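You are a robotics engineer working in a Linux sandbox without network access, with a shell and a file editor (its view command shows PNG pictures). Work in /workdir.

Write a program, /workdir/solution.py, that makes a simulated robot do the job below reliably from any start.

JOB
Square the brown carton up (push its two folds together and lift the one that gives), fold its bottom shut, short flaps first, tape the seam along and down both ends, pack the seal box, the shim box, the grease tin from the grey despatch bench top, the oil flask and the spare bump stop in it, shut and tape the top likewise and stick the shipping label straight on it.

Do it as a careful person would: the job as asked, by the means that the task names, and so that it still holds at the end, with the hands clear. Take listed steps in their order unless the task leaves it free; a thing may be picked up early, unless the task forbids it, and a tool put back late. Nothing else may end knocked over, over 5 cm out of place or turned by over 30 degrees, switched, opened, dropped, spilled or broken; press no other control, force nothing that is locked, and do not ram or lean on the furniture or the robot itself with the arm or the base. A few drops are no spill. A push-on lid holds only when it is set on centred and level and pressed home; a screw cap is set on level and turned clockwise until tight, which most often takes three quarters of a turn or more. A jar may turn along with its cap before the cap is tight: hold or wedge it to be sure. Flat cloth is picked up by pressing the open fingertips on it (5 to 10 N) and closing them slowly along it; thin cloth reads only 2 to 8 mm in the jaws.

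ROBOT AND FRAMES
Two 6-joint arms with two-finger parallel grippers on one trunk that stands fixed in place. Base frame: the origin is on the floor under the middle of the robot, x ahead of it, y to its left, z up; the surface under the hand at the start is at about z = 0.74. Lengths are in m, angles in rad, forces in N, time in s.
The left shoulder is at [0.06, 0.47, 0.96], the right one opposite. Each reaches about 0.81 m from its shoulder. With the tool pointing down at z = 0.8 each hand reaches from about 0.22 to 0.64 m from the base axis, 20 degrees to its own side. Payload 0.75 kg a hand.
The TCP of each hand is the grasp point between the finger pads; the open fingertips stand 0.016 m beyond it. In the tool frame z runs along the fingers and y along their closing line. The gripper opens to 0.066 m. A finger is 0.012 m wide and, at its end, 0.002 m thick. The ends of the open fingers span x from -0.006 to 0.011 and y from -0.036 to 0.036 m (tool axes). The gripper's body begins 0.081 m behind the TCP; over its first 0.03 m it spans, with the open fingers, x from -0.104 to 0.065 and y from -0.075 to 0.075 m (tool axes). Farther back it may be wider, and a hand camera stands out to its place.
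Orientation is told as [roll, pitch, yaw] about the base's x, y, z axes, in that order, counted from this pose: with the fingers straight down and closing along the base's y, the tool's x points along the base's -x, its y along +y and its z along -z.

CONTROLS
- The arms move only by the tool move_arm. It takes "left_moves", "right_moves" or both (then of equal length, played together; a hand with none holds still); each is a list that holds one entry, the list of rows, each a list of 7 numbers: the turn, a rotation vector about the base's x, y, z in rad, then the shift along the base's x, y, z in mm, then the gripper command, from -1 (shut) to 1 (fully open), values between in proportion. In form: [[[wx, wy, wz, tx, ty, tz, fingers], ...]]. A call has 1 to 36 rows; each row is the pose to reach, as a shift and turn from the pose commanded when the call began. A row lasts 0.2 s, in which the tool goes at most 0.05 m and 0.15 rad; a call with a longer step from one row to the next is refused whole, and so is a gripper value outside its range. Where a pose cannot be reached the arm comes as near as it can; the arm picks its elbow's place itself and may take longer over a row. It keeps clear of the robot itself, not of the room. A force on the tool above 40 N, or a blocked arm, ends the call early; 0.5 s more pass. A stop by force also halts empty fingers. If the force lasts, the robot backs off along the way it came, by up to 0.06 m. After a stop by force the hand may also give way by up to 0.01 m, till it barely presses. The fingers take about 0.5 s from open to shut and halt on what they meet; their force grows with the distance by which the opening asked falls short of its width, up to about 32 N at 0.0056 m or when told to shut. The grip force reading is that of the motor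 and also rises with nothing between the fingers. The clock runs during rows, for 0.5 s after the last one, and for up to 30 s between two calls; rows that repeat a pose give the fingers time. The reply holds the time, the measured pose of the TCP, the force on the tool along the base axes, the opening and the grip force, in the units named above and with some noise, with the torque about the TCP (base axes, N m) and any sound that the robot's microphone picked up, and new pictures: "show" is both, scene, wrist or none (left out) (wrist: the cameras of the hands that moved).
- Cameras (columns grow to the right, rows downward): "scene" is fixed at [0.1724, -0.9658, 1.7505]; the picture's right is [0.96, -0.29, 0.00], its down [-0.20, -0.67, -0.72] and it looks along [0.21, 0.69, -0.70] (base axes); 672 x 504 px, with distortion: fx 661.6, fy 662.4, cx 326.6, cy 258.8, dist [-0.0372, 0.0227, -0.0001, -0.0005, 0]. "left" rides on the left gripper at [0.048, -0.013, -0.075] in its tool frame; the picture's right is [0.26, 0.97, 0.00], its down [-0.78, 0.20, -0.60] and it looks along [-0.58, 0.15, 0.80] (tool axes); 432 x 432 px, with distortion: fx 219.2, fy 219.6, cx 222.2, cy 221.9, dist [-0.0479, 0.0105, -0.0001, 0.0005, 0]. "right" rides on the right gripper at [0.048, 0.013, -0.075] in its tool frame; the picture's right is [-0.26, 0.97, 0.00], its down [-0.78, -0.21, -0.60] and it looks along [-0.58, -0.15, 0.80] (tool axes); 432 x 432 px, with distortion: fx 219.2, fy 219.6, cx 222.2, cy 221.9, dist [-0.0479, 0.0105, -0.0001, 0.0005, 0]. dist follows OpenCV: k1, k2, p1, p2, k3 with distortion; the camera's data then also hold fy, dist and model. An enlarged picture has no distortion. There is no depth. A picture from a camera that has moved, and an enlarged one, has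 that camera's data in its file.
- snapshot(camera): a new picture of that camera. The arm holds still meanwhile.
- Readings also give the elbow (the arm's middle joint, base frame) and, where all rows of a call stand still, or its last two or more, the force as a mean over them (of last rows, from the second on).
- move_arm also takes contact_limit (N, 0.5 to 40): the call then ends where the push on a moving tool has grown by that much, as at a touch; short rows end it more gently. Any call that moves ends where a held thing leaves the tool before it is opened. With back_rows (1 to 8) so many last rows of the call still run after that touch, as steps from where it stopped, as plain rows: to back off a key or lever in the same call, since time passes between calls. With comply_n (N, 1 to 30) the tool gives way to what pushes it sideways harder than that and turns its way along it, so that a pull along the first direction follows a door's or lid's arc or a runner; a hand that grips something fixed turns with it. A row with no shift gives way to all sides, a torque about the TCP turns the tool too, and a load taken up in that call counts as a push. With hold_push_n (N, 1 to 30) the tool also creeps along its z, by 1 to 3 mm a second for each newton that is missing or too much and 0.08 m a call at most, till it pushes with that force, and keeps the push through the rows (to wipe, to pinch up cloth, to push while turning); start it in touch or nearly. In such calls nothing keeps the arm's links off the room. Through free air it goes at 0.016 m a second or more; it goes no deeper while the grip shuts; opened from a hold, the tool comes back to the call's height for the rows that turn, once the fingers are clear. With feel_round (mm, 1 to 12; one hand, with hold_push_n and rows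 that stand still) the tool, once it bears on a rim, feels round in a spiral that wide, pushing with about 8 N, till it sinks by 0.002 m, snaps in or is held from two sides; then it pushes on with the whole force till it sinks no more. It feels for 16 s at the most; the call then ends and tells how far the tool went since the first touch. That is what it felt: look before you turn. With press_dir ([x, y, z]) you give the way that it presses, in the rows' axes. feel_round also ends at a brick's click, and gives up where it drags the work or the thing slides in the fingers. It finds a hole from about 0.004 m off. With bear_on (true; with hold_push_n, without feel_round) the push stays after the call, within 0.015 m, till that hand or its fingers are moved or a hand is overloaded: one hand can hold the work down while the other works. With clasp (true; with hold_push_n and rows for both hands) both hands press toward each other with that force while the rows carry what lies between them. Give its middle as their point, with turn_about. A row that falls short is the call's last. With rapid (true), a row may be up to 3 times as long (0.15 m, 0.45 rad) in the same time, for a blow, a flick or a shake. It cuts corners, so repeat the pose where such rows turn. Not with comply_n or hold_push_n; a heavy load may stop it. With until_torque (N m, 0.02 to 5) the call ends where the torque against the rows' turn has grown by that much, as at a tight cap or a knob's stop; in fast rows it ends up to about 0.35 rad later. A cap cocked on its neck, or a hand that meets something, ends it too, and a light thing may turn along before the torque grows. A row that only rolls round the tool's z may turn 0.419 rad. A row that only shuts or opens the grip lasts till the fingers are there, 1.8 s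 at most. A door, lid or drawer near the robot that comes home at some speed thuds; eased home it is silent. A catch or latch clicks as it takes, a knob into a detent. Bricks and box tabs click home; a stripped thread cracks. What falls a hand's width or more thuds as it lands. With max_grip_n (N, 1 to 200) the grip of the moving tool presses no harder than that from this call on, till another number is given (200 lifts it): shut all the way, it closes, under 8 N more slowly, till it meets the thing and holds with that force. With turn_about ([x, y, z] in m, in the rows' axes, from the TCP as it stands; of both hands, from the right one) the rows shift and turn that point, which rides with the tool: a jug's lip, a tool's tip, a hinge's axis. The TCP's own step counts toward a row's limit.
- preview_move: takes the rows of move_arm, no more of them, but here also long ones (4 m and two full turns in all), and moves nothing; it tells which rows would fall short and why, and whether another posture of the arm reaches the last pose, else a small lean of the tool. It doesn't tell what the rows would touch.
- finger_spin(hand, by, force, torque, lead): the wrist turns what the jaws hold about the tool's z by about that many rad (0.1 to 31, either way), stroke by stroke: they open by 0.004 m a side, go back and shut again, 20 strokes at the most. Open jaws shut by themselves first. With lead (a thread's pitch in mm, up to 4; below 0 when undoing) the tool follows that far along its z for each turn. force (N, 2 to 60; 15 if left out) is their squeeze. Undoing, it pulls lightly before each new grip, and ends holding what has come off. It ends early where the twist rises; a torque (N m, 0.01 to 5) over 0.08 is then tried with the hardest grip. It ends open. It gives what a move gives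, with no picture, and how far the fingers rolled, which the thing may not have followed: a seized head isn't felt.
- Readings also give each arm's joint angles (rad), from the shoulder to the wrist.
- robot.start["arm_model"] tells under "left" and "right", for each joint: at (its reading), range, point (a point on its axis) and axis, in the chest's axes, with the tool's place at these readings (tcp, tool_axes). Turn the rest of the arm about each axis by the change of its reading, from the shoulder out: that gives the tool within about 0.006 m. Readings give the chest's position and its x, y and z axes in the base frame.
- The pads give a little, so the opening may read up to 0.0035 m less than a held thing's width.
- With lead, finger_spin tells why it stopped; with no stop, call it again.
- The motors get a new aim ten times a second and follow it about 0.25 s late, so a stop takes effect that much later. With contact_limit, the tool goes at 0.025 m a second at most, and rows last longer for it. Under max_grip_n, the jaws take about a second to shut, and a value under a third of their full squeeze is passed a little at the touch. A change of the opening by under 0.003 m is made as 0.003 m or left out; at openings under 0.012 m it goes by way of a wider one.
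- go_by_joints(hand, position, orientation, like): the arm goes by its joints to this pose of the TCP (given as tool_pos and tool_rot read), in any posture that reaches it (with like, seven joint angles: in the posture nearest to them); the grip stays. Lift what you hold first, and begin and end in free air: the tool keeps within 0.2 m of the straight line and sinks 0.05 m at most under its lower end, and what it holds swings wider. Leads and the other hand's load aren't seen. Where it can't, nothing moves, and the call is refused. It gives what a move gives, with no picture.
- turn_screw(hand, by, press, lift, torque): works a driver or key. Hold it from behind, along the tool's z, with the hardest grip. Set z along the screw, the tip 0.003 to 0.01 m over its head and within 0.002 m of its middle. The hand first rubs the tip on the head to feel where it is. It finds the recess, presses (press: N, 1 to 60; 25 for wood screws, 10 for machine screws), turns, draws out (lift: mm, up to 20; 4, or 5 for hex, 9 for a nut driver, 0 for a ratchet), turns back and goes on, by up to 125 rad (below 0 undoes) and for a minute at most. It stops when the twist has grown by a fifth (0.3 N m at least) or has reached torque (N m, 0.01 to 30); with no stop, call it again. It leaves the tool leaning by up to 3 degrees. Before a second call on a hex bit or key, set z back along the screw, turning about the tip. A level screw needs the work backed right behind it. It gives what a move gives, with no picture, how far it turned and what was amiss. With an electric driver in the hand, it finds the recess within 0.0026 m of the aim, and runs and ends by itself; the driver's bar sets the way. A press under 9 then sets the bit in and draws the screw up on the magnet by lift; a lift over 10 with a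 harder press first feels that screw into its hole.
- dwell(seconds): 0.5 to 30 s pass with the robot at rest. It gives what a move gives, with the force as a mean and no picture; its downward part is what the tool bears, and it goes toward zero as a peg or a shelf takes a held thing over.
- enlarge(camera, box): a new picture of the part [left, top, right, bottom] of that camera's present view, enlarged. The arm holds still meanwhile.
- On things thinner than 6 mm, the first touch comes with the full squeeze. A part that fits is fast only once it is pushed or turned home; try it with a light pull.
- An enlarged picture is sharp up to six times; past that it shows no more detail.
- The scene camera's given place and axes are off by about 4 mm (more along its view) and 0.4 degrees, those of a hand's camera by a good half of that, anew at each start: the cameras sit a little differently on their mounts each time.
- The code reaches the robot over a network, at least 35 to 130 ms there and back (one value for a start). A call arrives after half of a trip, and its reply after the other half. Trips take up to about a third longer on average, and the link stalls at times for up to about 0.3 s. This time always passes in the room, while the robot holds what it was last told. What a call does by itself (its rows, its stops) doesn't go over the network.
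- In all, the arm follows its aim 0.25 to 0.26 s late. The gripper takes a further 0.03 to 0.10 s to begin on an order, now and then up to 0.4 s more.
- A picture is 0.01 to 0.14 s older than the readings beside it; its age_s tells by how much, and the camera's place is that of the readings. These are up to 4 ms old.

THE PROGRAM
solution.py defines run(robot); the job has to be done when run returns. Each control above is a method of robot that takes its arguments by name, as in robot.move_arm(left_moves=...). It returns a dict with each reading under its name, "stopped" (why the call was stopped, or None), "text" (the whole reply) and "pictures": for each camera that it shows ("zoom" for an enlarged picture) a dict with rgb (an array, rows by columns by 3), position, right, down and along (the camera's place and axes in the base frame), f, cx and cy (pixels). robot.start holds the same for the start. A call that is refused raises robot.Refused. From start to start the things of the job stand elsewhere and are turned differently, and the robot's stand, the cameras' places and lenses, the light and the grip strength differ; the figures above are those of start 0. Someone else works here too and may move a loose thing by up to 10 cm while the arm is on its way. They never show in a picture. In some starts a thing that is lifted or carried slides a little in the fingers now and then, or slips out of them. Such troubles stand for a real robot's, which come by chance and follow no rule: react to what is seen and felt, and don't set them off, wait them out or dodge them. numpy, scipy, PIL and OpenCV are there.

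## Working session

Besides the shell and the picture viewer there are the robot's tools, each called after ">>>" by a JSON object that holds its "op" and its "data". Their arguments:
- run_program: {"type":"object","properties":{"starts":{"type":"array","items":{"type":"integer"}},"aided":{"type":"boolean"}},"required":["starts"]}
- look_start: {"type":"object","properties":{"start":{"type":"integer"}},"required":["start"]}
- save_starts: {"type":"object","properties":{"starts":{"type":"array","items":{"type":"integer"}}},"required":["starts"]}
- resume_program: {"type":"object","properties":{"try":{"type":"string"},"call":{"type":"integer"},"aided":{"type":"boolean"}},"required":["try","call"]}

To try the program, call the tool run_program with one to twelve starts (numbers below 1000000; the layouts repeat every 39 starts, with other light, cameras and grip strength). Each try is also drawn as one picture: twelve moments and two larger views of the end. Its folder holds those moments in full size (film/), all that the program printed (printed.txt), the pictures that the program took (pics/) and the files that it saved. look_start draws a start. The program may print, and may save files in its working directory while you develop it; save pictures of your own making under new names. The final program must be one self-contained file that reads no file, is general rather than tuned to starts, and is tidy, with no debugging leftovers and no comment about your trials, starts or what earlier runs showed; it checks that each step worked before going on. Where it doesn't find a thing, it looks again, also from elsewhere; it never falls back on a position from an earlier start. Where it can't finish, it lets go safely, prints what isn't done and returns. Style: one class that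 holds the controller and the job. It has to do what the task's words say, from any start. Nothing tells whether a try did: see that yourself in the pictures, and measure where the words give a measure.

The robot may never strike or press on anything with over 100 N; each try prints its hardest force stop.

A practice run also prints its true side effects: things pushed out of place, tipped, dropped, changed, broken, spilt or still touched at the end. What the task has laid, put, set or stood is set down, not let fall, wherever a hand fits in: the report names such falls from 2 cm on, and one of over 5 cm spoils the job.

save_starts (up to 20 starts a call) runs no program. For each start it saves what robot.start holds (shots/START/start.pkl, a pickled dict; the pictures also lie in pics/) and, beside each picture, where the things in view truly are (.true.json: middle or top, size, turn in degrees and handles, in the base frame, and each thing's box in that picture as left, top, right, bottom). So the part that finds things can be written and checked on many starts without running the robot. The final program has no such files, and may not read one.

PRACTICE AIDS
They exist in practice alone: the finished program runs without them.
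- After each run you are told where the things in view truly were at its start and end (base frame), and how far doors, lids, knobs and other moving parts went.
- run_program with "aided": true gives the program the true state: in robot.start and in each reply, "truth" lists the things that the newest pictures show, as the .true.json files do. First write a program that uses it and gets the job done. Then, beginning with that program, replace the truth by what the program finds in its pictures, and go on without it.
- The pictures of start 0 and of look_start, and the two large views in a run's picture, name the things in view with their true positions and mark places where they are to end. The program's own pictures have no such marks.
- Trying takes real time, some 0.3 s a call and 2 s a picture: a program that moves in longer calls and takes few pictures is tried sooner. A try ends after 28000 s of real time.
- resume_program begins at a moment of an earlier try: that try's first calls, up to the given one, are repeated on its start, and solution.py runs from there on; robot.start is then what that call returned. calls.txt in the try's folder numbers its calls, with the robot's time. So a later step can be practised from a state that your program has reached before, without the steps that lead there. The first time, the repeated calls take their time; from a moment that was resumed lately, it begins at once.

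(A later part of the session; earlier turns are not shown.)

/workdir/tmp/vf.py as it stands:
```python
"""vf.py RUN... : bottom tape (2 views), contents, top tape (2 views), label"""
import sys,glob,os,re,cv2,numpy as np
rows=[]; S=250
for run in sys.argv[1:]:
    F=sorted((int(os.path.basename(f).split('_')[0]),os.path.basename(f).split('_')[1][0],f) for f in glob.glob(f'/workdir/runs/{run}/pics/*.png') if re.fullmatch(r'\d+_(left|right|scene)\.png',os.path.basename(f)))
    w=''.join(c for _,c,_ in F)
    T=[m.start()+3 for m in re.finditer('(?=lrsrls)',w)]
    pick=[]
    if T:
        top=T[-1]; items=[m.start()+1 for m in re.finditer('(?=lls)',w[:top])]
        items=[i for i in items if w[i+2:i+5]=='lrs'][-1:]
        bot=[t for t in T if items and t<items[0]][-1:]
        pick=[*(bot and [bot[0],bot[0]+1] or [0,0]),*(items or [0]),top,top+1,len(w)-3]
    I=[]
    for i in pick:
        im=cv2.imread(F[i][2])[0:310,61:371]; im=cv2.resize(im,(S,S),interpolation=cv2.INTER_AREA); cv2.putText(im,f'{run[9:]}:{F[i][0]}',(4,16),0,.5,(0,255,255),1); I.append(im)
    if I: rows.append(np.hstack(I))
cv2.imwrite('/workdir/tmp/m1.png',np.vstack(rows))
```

```bash
cd /workdir && cp final.py solution.py; grep -vE "share|find (seal|shim|grease|oil|spare)" runs/162_start70/log.txt | cut -c1-200
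```

```text
[62 110] find label [0.587 0.233] 3 err [ 1. 12.] 0 
[62 110] find tape gun [ 0.434 -0.372] -26 err [ 6. 21.] -13 
[62 110] plan (0.34,-0.04,-90) (0.37,-0.10,-38) (0.39,-0.01,-75) slide 0.08 t7 edges 0.20 0.51 fit [49, 0, 0]
[63 125] CK survey 63 real 129
[66 128] find tape gun [ 0.434 -0.381] -13 err [ 6. 12.] 0 
[87 156] find tape gun [ 0.434 -0.381] -13 err [ 6. 12.] 0 
[90 159] find tape gun [ 0.434 -0.381] -13 err [ 6. 12.] 0 
[93 166] find tape gun [ 0.432 -0.384] -12 err [4. 9.] 1 
[96 169] find tape gun [ 0.431 -0.386] -13 err [3. 7.] 0 
[110 214] CK gun0 110 real 104
[125 234] set_down left grease tin [0.455 0.48 ]
[146 268] set_down left shim box [0.457 0.32 ]
[176 308] set_down left spare bump stop [0.292 0.36 ]
[196 337] set_down left seal box [0.527 0.4  ]
[203 350] CK clear 203 real 157
[216 370] locate [ 0.362 -0.103] -91 err [ 3. 11. -1.  0.] moved [ 2.  2. -1.] th 1/2 [0 0 0 0] [0 0 0 0 0 0 0 0]
[229 398] locate [ 0.366 -0.101] -90 err [ 3. 11. -1.  0.] moved [4. 2. 1.] th 1/2 [0 0 0 0] [0 0 0 0 0 0 0 0]
[246 433] locate [ 0.369 -0.097] -90 err [ 3. 11. -1.  0.] moved [ 3. -1.  0.] th 19/20 [0 0 0 0] [0 0 0 0 0 0 0 0]
[262 475] locate [ 0.373 -0.002] -89 err [ 2. 11.  0.  0.] moved [ 4. 15.  1.] th 93/93 [0 0 0 0] [0 0 0 0 0 0 0 0]
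[263 478] CK square 263 real 160
[279 510] locate [ 0.379 -0.007] -76 err [ 3. 11. -0.  0.] moved [-11.   3.  -1.] th 93/93 [0 1 0 0] [0 0 0 0 0 0 0 0]
[280 512] CK stand 280 real 47
[294 548] locate [ 0.38  -0.005] -75 err [ 3. 12.  0.  0.] moved [1. 2. 1.] th 91/92 [ 0 87  1 87] [ 0 96  0 87  0  0  0  0]
[295 550] CK short1 295 real 46
[313 576] find tape gun [ 0.443 -0.497] -0 err [ 7. 12.] -0 
[326 600] locate [ 0.369 -0.105] -38 err [ 3. 12.  0.  0.] moved [-1. -5. -0.] th 91/90 [ 0 87  0 87] [ 0 96  0 87  0  0  0  0]
[337 621] locate [ 0.373 -0.105] -34 err [ 2. 11.  1.  1.] moved [4. 0. 4.] th 88/88 [90 90 90 90] [90 96 90 90  0  0  0  0]
[340 626] find tape gun [ 0.444 -0.497] -0 err [ 8. 12.] -0 
[343 634] find tape gun [ 0.442 -0.503] -0 err [6. 6.] -0 
[346 636] find tape gun [ 0.441 -0.505] -0 err [5. 4.] -0 
[356 660] sight 0.71 [ -5.6   0.   -2.9   0.4 -12.1  -0.4] err (array([-4.,  9., -2.]), array([-0., -0.,  1.]))
[359 667] text heard: rip
[360 670] text heard: rip
[361 671] text heard: rip
[365 678] text heard: rip, rip
[369 694] text heard: rip, rip, rip, rip
[371 697] text heard: rip
[374 702] text heard: rip
[375 703] text heard: rip
[376 706] text heard: snap
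[391 739] locate [ 0.373 -0.105] -35 err [ 3. 13.  0.  0.] moved [-0.  0. -1.] th 88/88 [90 90 90 90] [90 96 90 90  1  0  0  0]
[398 748] tape [1. 1. 1.]
[399 750] CK bottom 399 real 277
[400 751] CK gun1 400 real 0
[412 772] locate [ 0.394 -0.028] -72 err [ 1. 11.  1. -0.] moved [  4. -18.   3.] th 88/88 [89 90 90 90] [90 96 90 90  1  0  0 -1]
[430 814] locate [ 0.364 -0.011] -76 err [ 3. 12.  2.  0.] moved [-21.  -1.  -1.] th 92/92 [ 5  3  1 -1] [ 5  0 -1 -1 90 95 90 90]
[432 819] CK turn 432 real 87
[433 822] END
```

```bash
cd /workdir; ./build.sh; awk 'length>120' final.py; cp final.py tmp/final_162.py; rm -rf tmp/src_162; cp -r src tmp/src_162; grep -n "def match" -A32 src/b_vision.py; grep -n "def from_above" -A22 src/b_vision.py; nproc
```

```text
2374 final.py
236:def match(maps, grid, pattern, angles, border=0.0):
237-    """The best place for a pattern in maps from above, at least border inside of them: its score and its frame."""
238-    step = grid[1, 0, 0] - grid[0, 0, 0]
239-    inner = tuple(slice(int(border / step), count - int(border / step)) for count in grid.shape[:2])
240-    size = max(np.linalg.norm(shape[:2]) + np.linalg.norm(shape[2:]) for _, _, shape, *_ in pattern)
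241-    line = step * np.arange(-int(size / step), int(size / step) + 1)
242-    best = -np.inf, None
243-    for angle in angles:
244-        points = np.stack(np.meshgrid(line, line, indexing="ij"), -1) @ rot(Z * angle)[:2, :2]
245-        kernels = {}
246-        for name, weight, shape, *holes in pattern:
247-            part = patch(np.array(shape), points) & ~np.any([patch(np.array(hole), points) for hole in holes], axis=0)
248-            kernels[name] = kernels.get(name, 0) + weight * part / part.sum()
249-        score = sum(cv2.filter2D(maps[name], -1, kernel, borderType=cv2.BORDER_REPLICATE)
250-                    for name, kernel in kernels.items())[inner]
251-        if score.max() > best[0]:
252-            best = score.max(), pose(grid[inner][np.unravel_index(score.argmax(), score.shape)], rot(Z * angle))
253-    return best
254-
255-
216:def from_above(views, eyes, names, height, low, high, step):
217-    """The views' mean of each named map on a level plane, and the plane's points."""
218-    grid = level_grid(low, high, step, height)
219-    sums, total = np.zeros((len(names), *grid.shape[:2]), np.float32), np.zeros(grid.shape[:2], np.float32)
220-    for view, eye in zip(views, eyes):
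221-        pixels = project(view, eye, grid).astype(np.float32)
222-        distance = np.linalg.norm(grid - eye[:3, 3], axis=2)
223-        weight = cv2.remap(view["known"], pixels, None, cv2.INTER_LINEAR) * ((eye[2, 3] - height) / distance) ** 4
224-        weight *= np.minimum(view["lens"][0, 0] / distance / 1000, 1.5) ** 2
225-        sums += [weight * cv2.remap(view[name], pixels, None, cv2.INTER_LINEAR) for name in names]
226-        total += weight
227-    return dict(zip(names, sums / (total + 1e-4))), grid
228-
229-
230-def patch(shape, points):
231-    """Which points lie in a disc or a rectangle."""
232-    local = points - shape[:2]
233-    return np.linalg.norm(local, axis=-1) < shape[2] if len(shape) == 3 else (np.abs(local) < shape[2:]).all(axis=-1)
234-
235-
236-def match(maps, grid, pattern, angles, border=0.0):
237-    """The best place for a pattern in maps from above, at least border inside of them: its score and its frame."""
238-    step = grid[1, 0, 0] - grid[0, 0, 0]
2
```

```bash
cd /workdir && cp final.py solution.py && ls runs | sed 's/.*start//' | grep -oE '^[0-9]+' | sort -nu | tail -8 | tr '\n' ' '; cmp final.py solution.py
```

```text
70 71 72 73 74 75 76 77 
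```

>>> {"op": "run_program", "data": {"starts": [148,144,117,118,119,120,121,122,123,124]}}

```text
start 148: the program ran to its end; ended at 447 s after 244 calls; force stops 0; side effects: none; picture: runs/163_start148/film.png
truly, at the start (base frame, m): seal box middle [0.333, 0.176, 0.756], turned 134.0 degrees; brown carton inside top [0.295, -0.056, 0.828], turned -69.0 degrees; shim box middle [0.325, 0.276, 0.751], turned 116.0 degrees; grease tin middle [0.429, 0.297, 0.753], turned 110.0 degrees; oil flask middle [0.394, 0.41, 0.755], turned 146.0 degrees; spare bump stop middle [0.428, 0.221, 0.76], turned 98.0 degrees; shipping label middle [0.586, 0.221, 0.815], turned -87.0 degrees; brown carton left bottom flap middle [0.24, -0.039, 0.749], turned to 0.0 degrees (shut 90.0, open 0.0); brown carton left wall middle [0.325, -0.007, 0.749], turned to 2.0 degrees (shut 90.0, open 0.0); brown carton front bottom flap middle [0.249, -0.073, 0.742], turned to 0.0 degrees (shut 90.0, open 0.0); brown carton left top flap middle [0.409, 0.024, 0.749], turned to 0.0 degrees (shut 90.0, open 0.0); brown carton front top flap middle [0.425, -0.007, 0.742], turned to 0.0 degrees (shut 90.0, open 0.0); brown carton back bottom flap middle [0.309, -0.232, 0.752], turned to 0.0 degrees (shut 90.0, open 0.0); brown carton back wall middle [0.397, -0.199, 0.752], turned to 178.0 degrees (shut 90.0, open 0.0); label feeder middle [0.612, 0.222, 0.777], turned -87.0 degrees; brown carton right bottom flap middle [0.325, -0.264, 0.745], turned to -0.0 degrees (shut 90.0, open 0.0)
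truly, at the end (base frame, m): brown carton middle [0.383, -0.031, 0.742], turned -79.0 degrees; seal box middle [0.529, 0.354, 0.756], turned 168.0 degrees; brown carton inside top [0.339, -0.039, 0.829], turned -79.0 degrees; shim box middle [0.481, 0.453, 0.751], turned 132.0 degrees; grease tin middle [0.429, 0.297, 0.753], turned 110.0 degrees; oil flask middle [0.394, 0.41, 0.755], turned 146.0 degrees; spare bump stop middle [0.428, 0.221, 0.76], turned 98.0 degrees; shipping label middle [0.586, 0.221, 0.815], turned -87.0 degrees; red tape gun middle [0.428, -0.514, 0.769], turned 0.0 degrees; brown carton right bottom flap middle [0.333, -0.249, 0.745], turned to 0.0 degrees (shut 90.0, open 0.0); brown carton left bottom flap middle [0.288, -0.013, 0.748], turned to 0.2 degrees (shut 90.0, open 0.0); brown carton left wall middle [0.376, 0.004, 0.749], turned to 2.0 degrees (shut 90.0, open 0.0); brown carton back bottom flap middle [0.323, -0.215, 0.751], turned to 0.2 degrees (shut 90.0, open 0.0); brown carton front bottom flap middle [0.291, -0.048, 0.742], turned to 0.1 degrees (shut 90.0, open 0.0); brown carton left top flap middle [0.465, 0.021, 0.748], turned to 0.3 degrees (shut 90.0, open 0.0)
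truly, parts that move: brown carton left bottom flap turns from 90 (shut) to 0 (open) degrees: 0 at the start, 0 to 0.2 on the way, 0.2 at the end; brown carton left wall turns from 90 (shut) to 0 (open) degrees: 2 at the start, 2 to 4.9 on the way, 2 at the end; brown carton front bottom flap turns from 90 (shut) to 0 (open) degrees: 0 at the start, 0 to 0.3 on the way, 0.1 at the end; brown carton left top flap turns from 90 (shut) to 0 (open) degrees: 0 at the start, 0 to 0.3 on the way, 0.3 at the end; brown carton front top flap turns from 90 (shut) to 0 (open) degrees: 0 at the start, 0 to 0.3 on the way, 0.1 at the end; brown carton back bottom flap turns from 90 (shut) to 0 (open) degrees: 0 at the start, 0 to 0.4 on the way, 0.2 at the end; brown carton back wall turns from 90 (shut) to 0 (open) degrees: 178 at the start, 175.1 to 178 on the way, 178 at the end; brown carton right bottom flap turns from 90 (shut) to 0 (open) degrees: -0 at the start, -0.1 to 0.2 on the way, 0 at the end
At 299 s: a move was stopped (stopped in row 9 (right hand): the arm was blocked (hand on something outside); the commanded pose is now the measured one).
At 324 s: a move was stopped (stopped in row 11 (right hand): the arm was blocked (hand on something outside); the commanded pose is now the measured one).
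At 378 s: a move was stopped (stopped in row 10 (right hand): the arm was blocked (hand on something outside); the commanded pose is now the measured one).
At 433 s: a move was stopped (stopped in row 11 (right hand): the arm was blocked (hand on something outside); the commanded pose is now the measured one).
Giving up (Trouble('a move was stopped (stopped in row 11 (right hand): the arm was blocked (hand on something outside); the commanded pose is now the measured one)')). Not done: square the carton up; stand it up; fold the bottom's short flaps; shut and tape the bottom; put the tape gun back; turn the carton over; pack the seal box; pack the shim box; pack the grease tin; pack the oil flask; pack the spare bump stop; fold the top's short flaps; shut and tape the top; stick the label on; put the tape gun back

start 144: the program ran to its end; ended at 1215 s after 643 calls; force stops 0; side effects: none; picture: runs/163_start144/film.png
truly, at the start (base frame, m): brown carton middle [0.347, -0.138, 0.742], turned -96.0 degrees; seal box middle [0.46, 0.24, 0.756], turned -163.0 degrees; brown carton inside top [0.302, -0.134, 0.828], turned -96.0 degrees; shim box middle [0.268, 0.326, 0.751], turned -53.0 degrees; grease tin middle [0.313, 0.068, 0.753], turned 41.0 degrees; oil flask middle [0.41, 0.162, 0.755], turned 176.0 degrees; spare bump stop middle [0.415, 0.078, 0.76], turned 105.0 degrees; shipping label middle [0.568, 0.152, 0.815], turned -73.0 degrees; brown carton left bottom flap middle [0.261, -0.094, 0.749], turned to 0.0 degrees (shut 90.0, open 0.0); brown carton left wall middle [0.35, -0.103, 0.749], turned to 2.0 degrees (shut 90.0, open 0.0); brown carton front bottom flap middle [0.253, -0.129, 0.742], turned to 0.0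 degrees (shut 90.0, open 0.0); brown carton left top flap middle [0.44, -0.112, 0.749], turned to 0.0 degrees (shut 90.0, open 0.0); brown carton front top flap middle [0.44, -0.147, 0.742], turned to 0.0 degrees (shut 90.0, open 0.0); brown carton back bottom flap middle [0.237, -0.298, 0.752], turned to 0.0 degrees (shut 90.0, open 0.0); brown carton back wall middle [0.33, -0.307, 0.752], turned to 178.0 degrees (shut 90.0, open 0.0); label feeder middle [0.593, 0.16, 0.777], turned -73.0 degrees
truly, at the end (base frame, m): brown carton middle [0.409, -0.017, 0.792], turned -36.0 degrees; shipping label middle [0.382, -0.054, 0.845], turned -126.0 degrees; red tape gun middle [0.409, -0.588, 0.769], turned 1.0 degrees; brown carton left top flap middle [0.298, -0.042, 0.839], turned to 90.0 degrees (shut 90.0, open 0.0); brown carton left wall middle [0.262, -0.018, 0.792], turned to 88.0 degrees (shut 90.0, open 0.0); brown carton front top flap middle [0.384, -0.052, 0.843], turned to 90.3 degrees (shut 90.0, open 0.0); brown carton back wall middle [0.312, -0.161, 0.792], turned to 92.0 degrees (shut 90.0, open 0.0); brown carton back top flap middle [0.337, -0.126, 0.843], turned to 90.2 degrees (shut 90.0, open 0.0); label feeder middle [0.593, 0.16, 0.777], turned -73.0 degrees
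truly, parts that move: brown carton left bottom flap turns from 90 (shut) to 0 (open) degrees: 0 at the start, 0 to 146.4 on the way, 89.7 at the end; brown carton left wall turns from 90 (shut) to 0 (open) degrees: 2 at the start, 2 to 135 on the way, 88 at the end; brown carton front bottom flap turns from 90 (shut) to 0 (open) degrees: 0 at the start, 0 to 90.3 on the way, 90.1 at the end; brown carton left top flap turns from 90 (shut) to 0 (open) degrees: 0 at the start, 0 to 145.7 on the way, 90 at the end; brown carton front top flap turns from 90 (shut) to 0 (open) degrees: 0 at the start, -24.2 to 90.3 on the way, 90.3 at the end; brown carton back bottom flap turns from 90 (shut) to 0 (open) degrees: 0 at the start, 0 to 90.4 on the way, 90.1 at the end; brown carton back wall turns from 90 (shut) to 0 (open) degrees: 178 at the start, 45 to 178 on the way, 92 at the end; brown carton right top flap turns from 90 (shut) to 0 (open) degrees: -0 at the start, -0 to 143.7 on the way, 90 at the end
The carton is packed, taped and labelled.

start 117: the program ran to its end; ended at 1232 s after 680 calls; force stops 0; side effects: none; picture: runs/163_start117/film.png
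truly, at the start (base frame, m): brown carton middle [0.384, -0.157, 0.742], turned -57.0 degrees; seal box middle [0.587, 0.26, 0.756], turned -176.0 degrees; brown carton inside top [0.346, -0.181, 0.828], turned -57.0 degrees; shim box middle [0.296, 0.164, 0.751], turned -44.0 degrees; grease tin middle [0.374, 0.075, 0.753], turned -70.0 degrees; oil flask middle [0.383, 0.272, 0.755], turned -150.0 degrees; spare bump stop middle [0.506, 0.104, 0.76], turned -136.0 degrees; shipping label middle [0.638, 0.106, 0.815], turned -61.0 degrees; brown carton back wall middle [0.475, -0.3, 0.752], turned to 178.0 degrees (shut 90.0, open 0.0); brown carton left wall middle [0.365, -0.128, 0.749], turned to 2.0 degrees (shut 90.0, open 0.0); brown carton back bottom flap middle [0.396, -0.351, 0.752], turned to 0.0 degrees (shut 90.0, open 0.0); brown carton back top flap middle [0.554, -0.25, 0.752], turned to 0.0 degrees (shut 90.0, open 0.0); brown carton front bottom flap middle [0.305, -0.208, 0.742], turned to 0.0 degrees (shut 90.0, open 0.0); brown carton front top flap middle [0.463, -0.107, 0.742], turned to 0.0 degrees (shut 90.0, open 0.0); brown carton left bottom flap middle [0.289, -0.176, 0.749], turned to 0.0 degrees (shut 90.0, open 0.0); brown carton left top flap middle [0.44, -0.079, 0.749], turned to 0.0 degrees (shut 90.0, open 0.0)
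truly, at the end (base frame, m): brown carton middle [0.408, -0.026, 0.792], turned -32.0 degrees; shipping label middle [0.382, -0.065, 0.845], turned -124.0 degrees; brown carton left top flap middle [0.298, -0.058, 0.839], turned to 90.0 degrees (shut 90.0, open 0.0); brown carton left wall middle [0.261, -0.036, 0.792], turned to 88.1 degrees (shut 90.0, open 0.0); brown carton front top flap middle [0.385, -0.063, 0.843], turned to 90.2 degrees (shut 90.0, open 0.0); brown carton back wall middle [0.32, -0.176, 0.792], turned to 91.9 degrees (shut 90.0, open 0.0); brown carton back top flap middle [0.343, -0.14, 0.843], turned to 90.2 degrees (shut 90.0, open 0.0); brown carton right top flap middle [0.43, -0.144, 0.839], turned to 90.0 degrees (shut 90.0, open 0.0); red tape gun middle [0.553, -0.539, 0.769], turned 11.0 degrees
truly, parts that move: brown carton back wall turns from 90 (shut) to 0 (open) degrees: 178 at the start, 45 to 178 on the way, 91.9 at the end; brown carton left wall turns from 90 (shut) to 0 (open) degrees: 2 at the start, 2 to 135 on the way, 88.1 at the end; brown carton back bottom flap turns from 90 (shut) to 0 (open) degrees: 0 at the start, 0 to 90.4 on the way, 90.1 at the end; brown carton back top flap turns from 90 (shut) to 0 (open) degrees: 0 at the start, -18.8 to 90.3 on the way, 90.2 at the end; brown carton front bottom flap turns from 90 (shut) to 0 (open) degrees: 0 at the start, 0 to 90.3 on the way, 90.1 at the end; brown carton front top flap turns from 90 (shut) to 0 (open) degrees: 0 at the start, -22.1 to 90.3 on the way, 90.2 at the end; brown carton left bottom flap turns from 90 (shut) to 0 (open) degrees: 0 at the start, 0 to 147 on the way, 89.7 at the end; brown carton left top flap turns from 90 (shut) to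 0 (open) degrees: 0 at the start, 0 to 146.2 on the way, 90 at the end
The carton is packed, taped and labelled.

start 118: the program ran to its end; ended at 1236 s after 701 calls; force stops 0; side effects: none; picture: runs/163_start118/film.png
truly, at the start (base frame, m): brown carton middle [0.47, -0.115, 0.742], turned -90.0 degrees; seal box middle [0.458, 0.29, 0.756], turned 163.0 degrees; brown carton inside top [0.425, -0.115, 0.828], turned -90.0 degrees; shim box middle [0.424, 0.106, 0.751], turned -175.0 degrees; grease tin middle [0.337, 0.213, 0.753], turned -52.0 degrees; oil flask middle [0.44, 0.193, 0.755], turned -93.0 degrees; spare bump stop middle [0.54, 0.072, 0.76], turned 147.0 degrees; shipping label middle [0.625, 0.145, 0.815], turned -90.0 degrees; brown carton left bottom flap middle [0.38, -0.08, 0.749], turned to 0.0 degrees (shut 90.0, open 0.0); brown carton front bottom flap middle [0.376, -0.115, 0.742], turned to 0.0 degrees (shut 90.0, open 0.0); brown carton back bottom flap middle [0.376, -0.285, 0.752], turned to 0.0 degrees (shut 90.0, open 0.0); brown carton left wall middle [0.47, -0.08, 0.749], turned to 2.0 degrees (shut 90.0, open 0.0); brown carton right bottom flap middle [0.38, -0.32, 0.745], turned to -0.0 degrees (shut 90.0, open 0.0); label feeder middle [0.651, 0.145, 0.777], turned -90.0 degrees; brown carton back wall middle [0.47, -0.285, 0.752], turned to 178.0 degrees (shut 90.0, open 0.0); brown carton left top flap middle [0.56, -0.08, 0.749], turned to 0.0 degrees (shut 90.0, open 0.0)
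truly, at the end (base frame, m): brown carton middle [0.424, -0.011, 0.792], turned -37.0 degrees; shipping label middle [0.391, -0.05, 0.845], turned -127.0 degrees; brown carton left top flap middle [0.312, -0.034, 0.839], turned to 90.0 degrees (shut 90.0, open 0.0); brown carton left wall middle [0.276, -0.01, 0.792], turned to 88.1 degrees (shut 90.0, open 0.0); brown carton front top flap middle [0.398, -0.046, 0.843], turned to 90.2 degrees (shut 90.0, open 0.0); red tape gun middle [0.504, -0.551, 0.769], turned 12.0 degrees; brown carton back top flap middle [0.35, -0.119, 0.843], turned to 90.2 degrees (shut 90.0, open 0.0); brown carton back wall middle [0.324, -0.154, 0.792], turned to 91.9 degrees (shut 90.0, open 0.0); brown carton front bottom flap middle [0.398, -0.046, 0.742], turned to 90.0 degrees (shut 90.0, open 0.0)
truly, parts that move: brown carton left bottom flap turns from 90 (shut) to 0 (open) degrees: 0 at the start, 0 to 145.8 on the way, 89.7 at the end; brown carton front bottom flap turns from 90 (shut) to 0 (open) degrees: 0 at the start, 0 to 90.3 on the way, 90 at the end; brown carton back bottom flap turns from 90 (shut) to 0 (open) degrees: 0 at the start, 0 to 90.3 on the way, 90.1 at the end; brown carton left wall turns from 90 (shut) to 0 (open) degrees: 2 at the start, 2 to 135 on the way, 88.1 at the end; brown carton right bottom flap turns from 90 (shut) to 0 (open) degrees: -0 at the start, -0 to 156.5 on the way, 89.7 at the end; brown carton back wall turns from 90 (shut) to 0 (open) degrees: 178 at the start, 45 to 178 on the way, 91.9 at the end; brown carton left top flap turns from 90 (shut) to 0 (open) degrees: 0 at the start, 0 to 145.3 on the way, 90 at the end; brown carton right wall turns from 90 (shut) to 0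 (open) degrees: 2 at the start, 2 to 135 on the way, 88.1 at the end
The carton is packed, taped and labelled.

start 119: the program ran to its end; ended at 1168 s after 661 calls; force stops 0; side effects: none; picture: runs/163_start119/film.png
truly, at the start (base frame, m): brown carton middle [0.467, -0.152, 0.742], turned -82.0 degrees; seal box middle [0.264, -0.027, 0.756], turned -80.0 degrees; brown carton inside top [0.423, -0.158, 0.828], turned -82.0 degrees; shim box middle [0.372, 0.038, 0.751], turned -115.0 degrees; grease tin middle [0.492, 0.081, 0.753], turned 123.0 degrees; oil flask middle [0.451, 0.197, 0.755], turned 121.0 degrees; spare bump stop middle [0.304, 0.198, 0.76], turned -138.0 degrees; shipping label middle [0.616, 0.122, 0.815], turned -86.0 degrees; brown carton front bottom flap middle [0.374, -0.165, 0.742], turned to 0.0 degrees (shut 90.0, open 0.0); brown carton left bottom flap middle [0.373, -0.13, 0.749], turned to 0.0 degrees (shut 90.0, open 0.0); brown carton back bottom flap middle [0.397, -0.333, 0.752], turned to 0.0 degrees (shut 90.0, open 0.0); brown carton left wall middle [0.462, -0.117, 0.749], turned to 2.0 degrees (shut 90.0, open 0.0); brown carton back wall middle [0.49, -0.321, 0.752], turned to 178.0 degrees (shut 90.0, open 0.0); brown carton left top flap middle [0.551, -0.105, 0.749], turned to 0.0 degrees (shut 90.0, open 0.0); label feeder middle [0.642, 0.124, 0.777], turned -86.0 degrees; brown carton front top flap middle [0.56, -0.139, 0.742], turned to 0.0 degrees (shut 90.0, open 0.0)
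truly, at the end (base frame, m): brown carton middle [0.403, -0.026, 0.792], turned -28.0 degrees; shipping label middle [0.378, -0.067, 0.845], turned -118.0 degrees; brown carton left top flap middle [0.296, -0.067, 0.839], turned to 90.0 degrees (shut 90.0, open 0.0); brown carton left wall middle [0.257, -0.048, 0.792], turned to 88.0 degrees (shut 90.0, open 0.0); brown carton front top flap middle [0.383, -0.064, 0.843], turned to 90.3 degrees (shut 90.0, open 0.0); brown carton back wall middle [0.327, -0.182, 0.792], turned to 92.0 degrees (shut 90.0, open 0.0); brown carton back top flap middle [0.347, -0.144, 0.843], turned to 90.2 degrees (shut 90.0, open 0.0); red tape gun middle [0.5, -0.644, 0.769], turned 16.0 degrees; brown carton right top flap middle [0.434, -0.142, 0.839], turned to 90.0 degrees (shut 90.0, open 0.0)
truly, parts that move: brown carton front bottom flap turns from 90 (shut) to 0 (open) degrees: 0 at the start, 0 to 90.3 on the way, 90.1 at the end; brown carton left bottom flap turns from 90 (shut) to 0 (open) degrees: 0 at the start, 0 to 146.6 on the way, 89.7 at the end; brown carton back bottom flap turns from 90 (shut) to 0 (open) degrees: 0 at the start, 0 to 90.4 on the way, 90.1 at the end; brown carton left wall turns from 90 (shut) to 0 (open) degrees: 2 at the start, 2 to 135 on the way, 88 at the end; brown carton back wall turns from 90 (shut) to 0 (open) degrees: 178 at the start, 45 to 178 on the way, 92 at the end; brown carton left top flap turns from 90 (shut) to 0 (open) degrees: 0 at the start, 0 to 145.5 on the way, 90 at the end; brown carton front top flap turns from 90 (shut) to 0 (open) degrees: 0 at the start, -24.3 to 90.3 on the way, 90.3 at the end; brown carton right bottom flap turns from 90 (shut) to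 0 (open) degrees: -0 at the start, -0.1 to 155.1 on the way, 89.7 at the end
The carton is packed, taped and labelled.

start 120: the program ran to its end; ended at 1334 s after 769 calls; force stops 0; side effects: none; picture: runs/163_start120/film.png
truly, at the start (base frame, m): brown carton middle [0.413, -0.203, 0.742], turned -71.0 degrees; seal box middle [0.341, 0.18, 0.756], turned -15.0 degrees; brown carton inside top [0.371, -0.218, 0.828], turned -71.0 degrees; shim box middle [0.399, 0.025, 0.751], turned -159.0 degrees; grease tin middle [0.483, 0.064, 0.753], turned -72.0 degrees; oil flask middle [0.467, 0.162, 0.755], turned 20.0 degrees; spare bump stop middle [0.582, -0.059, 0.76], turned 164.0 degrees; shipping label middle [0.671, 0.111, 0.815], turned -110.0 degrees; brown carton back bottom flap middle [0.381, -0.394, 0.752], turned to 0.0 degrees (shut 90.0, open 0.0); brown carton back wall middle [0.47, -0.363, 0.752], turned to 178.0 degrees (shut 90.0, open 0.0); brown carton front bottom flap middle [0.325, -0.234, 0.742], turned to 0.0 degrees (shut 90.0, open 0.0); brown carton right bottom flap middle [0.397, -0.426, 0.745], turned to -0.0 degrees (shut 90.0, open 0.0); brown carton left bottom flap middle [0.317, -0.2, 0.749], turned to 0.0 degrees (shut 90.0, open 0.0); brown carton right wall middle [0.482, -0.396, 0.745], turned to 2.0 degrees (shut 90.0, open 0.0); brown carton left wall middle [0.402, -0.17, 0.749], turned to 2.0 degrees (shut 90.0, open 0.0); brown carton back top flap middle [0.558, -0.332, 0.752], turned to 0.0 degrees (shut 90.0, open 0.0)
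truly, at the end (base frame, m): brown carton middle [0.42, -0.004, 0.792], turned -37.0 degrees; shipping label middle [0.388, -0.041, 0.845], turned -127.0 degrees; brown carton left top flap middle [0.308, -0.028, 0.839], turned to 90.0 degrees (shut 90.0, open 0.0); brown carton left wall middle [0.273, -0.003, 0.792], turned to 88.0 degrees (shut 90.0, open 0.0); brown carton front top flap middle [0.394, -0.039, 0.843], turned to 90.2 degrees (shut 90.0, open 0.0); brown carton back top flap middle [0.347, -0.112, 0.843], turned to 90.2 degrees (shut 90.0, open 0.0); red tape gun middle [0.531, -0.586, 0.769], turned 3.0 degrees; brown carton back wall middle [0.321, -0.147, 0.792], turned to 92.0 degrees (shut 90.0, open 0.0); brown carton front bottom flap middle [0.394, -0.039, 0.742], turned to 90.0 degrees (shut 90.0, open 0.0)
truly, parts that move: brown carton back bottom flap turns from 90 (shut) to 0 (open) degrees: 0 at the start, 0 to 90.3 on the way, 90.1 at the end; brown carton back wall turns from 90 (shut) to 0 (open) degrees: 178 at the start, 45 to 178 on the way, 92 at the end; brown carton front bottom flap turns from 90 (shut) to 0 (open) degrees: 0 at the start, 0 to 90.3 on the way, 90 at the end; brown carton right bottom flap turns from 90 (shut) to 0 (open) degrees: -0 at the start, -0 to 153.2 on the way, 89.7 at the end; brown carton left bottom flap turns from 90 (shut) to 0 (open) degrees: 0 at the start, 0 to 146.4 on the way, 89.7 at the end; brown carton right wall turns from 90 (shut) to 0 (open) degrees: 2 at the start, 2 to 135 on the way, 88 at the end; brown carton left wall turns from 90 (shut) to 0 (open) degrees: 2 at the start, 2 to 135 on the way, 88 at the end; brown carton back top flap turns from 90 (shut) to 0 (open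) degrees: 0 at the start, -21.2 to 90.3 on the way, 90.2 at the end
The carton is packed, taped and labelled.

start 121: the program ran to its end; ended at 1440 s after 803 calls; force stops 0; side effects: none; picture: runs/163_start121/film.png
truly, at the start (base frame, m): brown carton middle [0.411, -0.306, 0.742], turned -100.0 degrees; seal box middle [0.334, 0.146, 0.756], turned 15.0 degrees; brown carton inside top [0.367, -0.298, 0.828], turned -100.0 degrees; shim box middle [0.26, -0.079, 0.751], turned 85.0 degrees; grease tin middle [0.344, -0.108, 0.753], turned -83.0 degrees; oil flask middle [0.389, -0.007, 0.755], turned 24.0 degrees; spare bump stop middle [0.441, 0.099, 0.76], turned 37.0 degrees; shipping label middle [0.525, -0.005, 0.815], turned -90.0 degrees; brown carton left bottom flap middle [0.329, -0.256, 0.749], turned to 0.0 degrees (shut 90.0, open 0.0); brown carton front bottom flap middle [0.318, -0.289, 0.742], turned to 0.0 degrees (shut 90.0, open 0.0); brown carton left wall middle [0.417, -0.272, 0.749], turned to 2.0 degrees (shut 90.0, open 0.0); brown carton back bottom flap middle [0.288, -0.457, 0.752], turned to 0.0 degrees (shut 90.0, open 0.0); brown carton back wall middle [0.38, -0.473, 0.752], turned to 178.0 degrees (shut 90.0, open 0.0); brown carton left top flap middle [0.506, -0.288, 0.749], turned to 0.0 degrees (shut 90.0, open 0.0); brown carton front top flap middle [0.503, -0.323, 0.742], turned to 0.0 degrees (shut 90.0, open 0.0); label feeder middle [0.551, -0.005, 0.777], turned -90.0 degrees
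truly, at the end (base frame, m): brown carton middle [0.385, -0.105, 0.792], turned -39.0 degrees; shipping label middle [0.356, -0.142, 0.845], turned -128.0 degrees; brown carton back top flap middle [0.308, -0.21, 0.843], turned to 90.2 degrees (shut 90.0, open 0.0); brown carton back wall middle [0.281, -0.244, 0.792], turned to 91.9 degrees (shut 90.0, open 0.0); brown carton right top flap middle [0.393, -0.225, 0.839], turned to 90.0 degrees (shut 90.0, open 0.0); brown carton right wall middle [0.428, -0.251, 0.792], turned to 88.1 degrees (shut 90.0, open 0.0); red tape gun middle [0.4, -0.701, 0.769], turned 7.0 degrees; brown carton front top flap middle [0.358, -0.139, 0.843], turned to 90.3 degrees (shut 90.0, open 0.0); brown carton left top flap middle [0.272, -0.124, 0.839], turned to 90.0 degrees (shut 90.0, open 0.0); brown carton left wall middle [0.238, -0.098, 0.792], turned to 88.1 degrees (shut 90.0, open 0.0)
truly, parts that move: brown carton left bottom flap turns from 90 (shut) to 0 (open) degrees: 0 at the start, 0 to 146.2 on the way, 89.7 at the end; brown carton front bottom flap turns from 90 (shut) to 0 (open) degrees: 0 at the start, 0 to 90.3 on the way, 90 at the end; brown carton left wall turns from 90 (shut) to 0 (open) degrees: 2 at the start, 2 to 135 on the way, 88.1 at the end; brown carton back bottom flap turns from 90 (shut) to 0 (open) degrees: 0 at the start, 0 to 90.4 on the way, 90 at the end; brown carton back wall turns from 90 (shut) to 0 (open) degrees: 178 at the start, 45 to 178 on the way, 91.9 at the end; brown carton left top flap turns from 90 (shut) to 0 (open) degrees: 0 at the start, 0 to 145.3 on the way, 90 at the end; brown carton front top flap turns from 90 (shut) to 0 (open) degrees: 0 at the start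, -23.5 to 90.3 on the way, 90.3 at the end; brown carton right wall turns from 90 (shut) to 0 (open) degrees: 2 at the start, 2 to 135 on the way, 88.1 at the end
The carton is packed, taped and labelled.

start 122: the program ran to its end; ended at 1486 s after 807 calls; force stops 0; side effects: none; picture: runs/163_start122/film.png
truly, at the start (base frame, m): brown carton middle [0.41, -0.235, 0.742], turned -113.0 degrees; seal box middle [0.328, 0.001, 0.756], turned 78.0 degrees; brown carton inside top [0.369, -0.217, 0.828], turned -113.0 degrees; shim box middle [0.236, 0.108, 0.751], turned 11.0 degrees; grease tin middle [0.244, -0.007, 0.753], turned 52.0 degrees; oil flask middle [0.333, 0.189, 0.755], turned -142.0 degrees; spare bump stop middle [0.417, 0.038, 0.76], turned 132.0 degrees; shipping label middle [0.537, 0.042, 0.815], turned -81.0 degrees; brown carton left wall middle [0.424, -0.202, 0.749], turned to 2.0 degrees (shut 90.0, open 0.0); brown carton left bottom flap middle [0.341, -0.167, 0.749], turned to 0.0 degrees (shut 90.0, open 0.0); brown carton front bottom flap middle [0.324, -0.198, 0.742], turned to 0.0 degrees (shut 90.0, open 0.0); brown carton left top flap middle [0.507, -0.238, 0.749], turned to 0.0 degrees (shut 90.0, open 0.0); brown carton back wall middle [0.343, -0.391, 0.752], turned to 178.0 degrees (shut 90.0, open 0.0); brown carton front top flap middle [0.496, -0.272, 0.742], turned to 0.0 degrees (shut 90.0, open 0.0); brown carton back bottom flap middle [0.257, -0.354, 0.752], turned to 0.0 degrees (shut 90.0, open 0.0); brown carton back top flap middle [0.429, -0.428, 0.752], turned to 0.0 degrees (shut 90.0, open 0.0)
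truly, at the end (base frame, m): brown carton middle [0.412, -0.078, 0.792], turned -39.0 degrees; shipping label middle [0.381, -0.115, 0.845], turned -129.0 degrees; brown carton back top flap middle [0.334, -0.183, 0.843], turned to 90.2 degrees (shut 90.0, open 0.0); brown carton back wall middle [0.307, -0.216, 0.792], turned to 92.0 degrees (shut 90.0, open 0.0); brown carton right top flap middle [0.42, -0.198, 0.839], turned to 90.0 degrees (shut 90.0, open 0.0); brown carton left top flap middle [0.299, -0.096, 0.839], turned to 90.0 degrees (shut 90.0, open 0.0); brown carton left wall middle [0.265, -0.071, 0.792], turned to 88.0 degrees (shut 90.0, open 0.0); red tape gun middle [0.503, -0.626, 0.769], turned -1.0 degrees; brown carton right wall middle [0.454, -0.224, 0.792], turned to 88.0 degrees (shut 90.0, open 0.0); brown carton front top flap middle [0.385, -0.111, 0.843], turned to 90.2 degrees (shut 90.0, open 0.0)
truly, parts that move: brown carton left wall turns from 90 (shut) to 0 (open) degrees: 2 at the start, 2 to 135 on the way, 88 at the end; brown carton left bottom flap turns from 90 (shut) to 0 (open) degrees: 0 at the start, 0 to 146.3 on the way, 89.7 at the end; brown carton front bottom flap turns from 90 (shut) to 0 (open) degrees: 0 at the start, 0 to 90.3 on the way, 90 at the end; brown carton left top flap turns from 90 (shut) to 0 (open) degrees: 0 at the start, 0 to 145.8 on the way, 90 at the end; brown carton back wall turns from 90 (shut) to 0 (open) degrees: 178 at the start, 45 to 178 on the way, 92 at the end; brown carton front top flap turns from 90 (shut) to 0 (open) degrees: 0 at the start, -23.6 to 90.3 on the way, 90.2 at the end; brown carton back bottom flap turns from 90 (shut) to 0 (open) degrees: 0 at the start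, 0 to 90.3 on the way, 90 at the end; brown carton back top flap turns from 90 (shut) to 0 (open) degrees: 0 at the start, -18.7 to 90.3 on the way, 90.2 at the end
At 172 s: a move was stopped (stopped in row 5 (left hand): the held thing left the tool; the commanded pose is now the measured one).
At 912 s: a move was stopped (stopped in row 5 (left hand): the held thing left the tool; the commanded pose is now the measured one).
The carton is packed, taped and labelled.

start 123: the program ran to its end; ended at 1250 s after 714 calls; force stops 0; side effects: none; picture: runs/163_start123/film.png
truly, at the start (base frame, m): brown carton middle [0.425, -0.242, 0.742], turned -76.0 degrees; seal box middle [0.232, 0.149, 0.756], turned 106.0 degrees; brown carton inside top [0.382, -0.253, 0.828], turned -76.0 degrees; shim box middle [0.359, -0.01, 0.751], turned 169.0 degrees; grease tin middle [0.272, -0.02, 0.753], turned 3.0 degrees; oil flask middle [0.416, 0.252, 0.755], turned 31.0 degrees; spare bump stop middle [0.377, 0.14, 0.76], turned 143.0 degrees; shipping label middle [0.592, 0.048, 0.815], turned -69.0 degrees; brown carton back wall middle [0.467, -0.406, 0.752], turned to 178.0 degrees (shut 90.0, open 0.0); brown carton back top flap middle [0.558, -0.384, 0.752], turned to 0.0 degrees (shut 90.0, open 0.0); brown carton back bottom flap middle [0.376, -0.429, 0.752], turned to 0.0 degrees (shut 90.0, open 0.0); brown carton front top flap middle [0.516, -0.219, 0.742], turned to 0.0 degrees (shut 90.0, open 0.0); brown carton left wall middle [0.417, -0.208, 0.749], turned to 2.0 degrees (shut 90.0, open 0.0); brown carton left top flap middle [0.504, -0.186, 0.749], turned to 0.0 degrees (shut 90.0, open 0.0); brown carton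 front bottom flap middle [0.334, -0.265, 0.742], turned to 0.0 degrees (shut 90.0, open 0.0); brown carton left bottom flap middle [0.329, -0.23, 0.749], turned to 0.0 degrees (shut 90.0, open 0.0)
truly, at the end (base frame, m): brown carton middle [0.409, -0.13, 0.792], turned -40.0 degrees; shipping label middle [0.376, -0.164, 0.845], turned -129.0 degrees; brown carton back top flap middle [0.33, -0.233, 0.843], turned to 90.2 degrees (shut 90.0, open 0.0); brown carton back wall middle [0.302, -0.267, 0.792], turned to 91.8 degrees (shut 90.0, open 0.0); red tape gun middle [0.441, -0.633, 0.769], turned 2.0 degrees; brown carton left top flap middle [0.296, -0.147, 0.839], turned to 90.0 degrees (shut 90.0, open 0.0); brown carton front top flap middle [0.382, -0.163, 0.843], turned to 90.3 degrees (shut 90.0, open 0.0); brown carton left wall middle [0.262, -0.12, 0.792], turned to 88.2 degrees (shut 90.0, open 0.0)
truly, parts that move: brown carton back wall turns from 90 (shut) to 0 (open) degrees: 178 at the start, 45 to 178 on the way, 91.8 at the end; brown carton back top flap turns from 90 (shut) to 0 (open) degrees: 0 at the start, -18.5 to 90.3 on the way, 90.2 at the end; brown carton back bottom flap turns from 90 (shut) to 0 (open) degrees: 0 at the start, 0 to 90.3 on the way, 90.1 at the end; brown carton front top flap turns from 90 (shut) to 0 (open) degrees: 0 at the start, -21.3 to 90.3 on the way, 90.3 at the end; brown carton left wall turns from 90 (shut) to 0 (open) degrees: 2 at the start, 2 to 135 on the way, 88.2 at the end; brown carton left top flap turns from 90 (shut) to 0 (open) degrees: 0 at the start, 0 to 145.3 on the way, 90 at the end; brown carton front bottom flap turns from 90 (shut) to 0 (open) degrees: 0 at the start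, 0 to 90.3 on the way, 90 at the end; brown carton left bottom flap turns from 90 (shut) to 0 (open) degrees: 0 at the start, 0 to 146.8 on the way, 89.7 at the end
The carton is packed, taped and labelled.

start 124: the program ran to its end; ended at 1300 s after 696 calls; force stops 1, the hardest at 40 N; side effects: none; picture: runs/163_start124/film.png
truly, at the start (base frame, m): brown carton middle [0.444, -0.126, 0.742], turned -92.0 degrees; seal box middle [0.276, 0.214, 0.756], turned -94.0 degrees; brown carton inside top [0.399, -0.125, 0.828], turned -92.0 degrees; shim box middle [0.239, 0.03, 0.751], turned -119.0 degrees; grease tin middle [0.24, -0.174, 0.753], turned 69.0 degrees; oil flask middle [0.383, 0.125, 0.755], turned 79.0 degrees; spare bump stop middle [0.251, -0.049, 0.76], turned -81.0 degrees; shipping label middle [0.516, 0.103, 0.815], turned -103.0 degrees; label feeder middle [0.541, 0.098, 0.777], turned -103.0 degrees; brown carton back wall middle [0.439, -0.296, 0.752], turned to 178.0 degrees (shut 90.0, open 0.0); brown carton back bottom flap middle [0.346, -0.293, 0.752], turned to 0.0 degrees (shut 90.0, open 0.0); brown carton right wall middle [0.438, -0.331, 0.745], turned to 2.0 degrees (shut 90.0, open 0.0); brown carton right bottom flap middle [0.349, -0.329, 0.745], turned to -0.0 degrees (shut 90.0, open 0.0); brown carton back top flap middle [0.533, -0.298, 0.752], turned to 0.0 degrees (shut 90.0, open 0.0); brown carton front bottom flap middle [0.35, -0.123, 0.742], turned to 0.0 degrees (shut 90.0, open 0.0); brown carton left wall middle [0.445, -0.091, 0.749], turned to 2.0 degrees (shut 90.0, open 0.0)
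truly, at the end (base frame, m): brown carton middle [0.408, -0.029, 0.792], turned -35.0 degrees; shipping label middle [0.377, -0.069, 0.845], turned -126.0 degrees; brown carton left top flap middle [0.296, -0.055, 0.839], turned to 90.0 degrees (shut 90.0, open 0.0); red tape gun middle [0.411, -0.641, 0.769], turned 1.0 degrees; brown carton left wall middle [0.26, -0.031, 0.792], turned to 88.1 degrees (shut 90.0, open 0.0); brown carton front top flap middle [0.383, -0.064, 0.843], turned to 90.2 degrees (shut 90.0, open 0.0); brown carton back wall middle [0.312, -0.174, 0.792], turned to 91.9 degrees (shut 90.0, open 0.0); brown carton back top flap middle [0.337, -0.138, 0.843], turned to 90.2 degrees (shut 90.0, open 0.0); brown carton right top flap middle [0.423, -0.148, 0.839], turned to 90.0 degrees (shut 90.0, open 0.0); label feeder middle [0.541, 0.098, 0.777], turned -103.0 degrees
truly, parts that move: brown carton back wall turns from 90 (shut) to 0 (open) degrees: 178 at the start, 45 to 178 on the way, 91.9 at the end; brown carton back bottom flap turns from 90 (shut) to 0 (open) degrees: 0 at the start, 0 to 90.4 on the way, 90.1 at the end; brown carton right wall turns from 90 (shut) to 0 (open) degrees: 2 at the start, 2 to 135 on the way, 88.1 at the end; brown carton right bottom flap turns from 90 (shut) to 0 (open) degrees: -0 at the start, -0 to 157 on the way, 89.8 at the end; brown carton back top flap turns from 90 (shut) to 0 (open) degrees: 0 at the start, -19.2 to 90.3 on the way, 90.2 at the end; brown carton front bottom flap turns from 90 (shut) to 0 (open) degrees: 0 at the start, 0 to 90.3 on the way, 90 at the end; brown carton left wall turns from 90 (shut) to 0 (open) degrees: 2 at the start, 2 to 135 on the way, 88.1 at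 the end; brown carton left bottom flap turns from 90 (shut) to 0 (open) degrees: 0 at the start, 0 to 146.8 on the way, 89.7 at the end
At 293 s: a move was stopped (stopped in row 3 (left hand): the force on the tool passed its limit at 40 N (the readings are from after the stop); the commanded pose is now the measured one).
The carton is packed, taped and labelled.
```

```bash
cd /workdir; python3 tmp/vf.py 163_start144 163_start117 163_start118 && cp tmp/m1.png tmp/v1.png; python3 tmp/vf.py 163_start119 163_start120 163_start121 && cp tmp/m1.png tmp/v2.png; python3 tmp/vf.py 163_start122 163_start123 163_start124 && cp tmp/m1.png tmp/v3.png; sed -n '150,215p' runs/163_start148/calls.txt | cut -c1-130 | grep -v "dwell\|snapshot"
```

```text
150 261.9 s move_arm
151 263.4 s move_arm
152 265.2 s move_arm
153 270.6 s move_arm
154 271.8 s move_arm
155 273.3 s move_arm
156 276.3 s move_arm
157 278.1 s move_arm
158 279.0 s move_arm
159 281.0 s move_arm
160 283.5 s move_arm
166 291.5 s move_arm
167 292.7 s move_arm
168 294.9 s move_arm
169 296.8 s move_arm
170 299.1 s move_arm
171 301.3 s move_arm
172 303.4 s move_arm
173 308.5 s move_arm
179 316.3 s move_arm
180 317.5 s move_arm
181 319.7 s move_arm
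182 321.6 s move_arm
183 324.4 s move_arm
184 326.5 s move_arm
185 328.7 s move_arm
186 333.7 s move_arm
192 341.7 s move_arm
193 342.9 s move_arm
194 343.8 s move_arm
195 346.0 s move_arm
196 348.0 s move_arm
197 352.8 s move_arm
198 355.4 s move_arm
199 356.7 s move_arm
200 361.7 s move_arm
206 369.9 s move_arm
207 371.1 s move_arm
208 373.3 s move_arm
209 375.4 s move_arm
210 378.0 s move_arm
211 380.2 s move_arm
212 382.3 s move_arm
213 387.3 s move_arm
```

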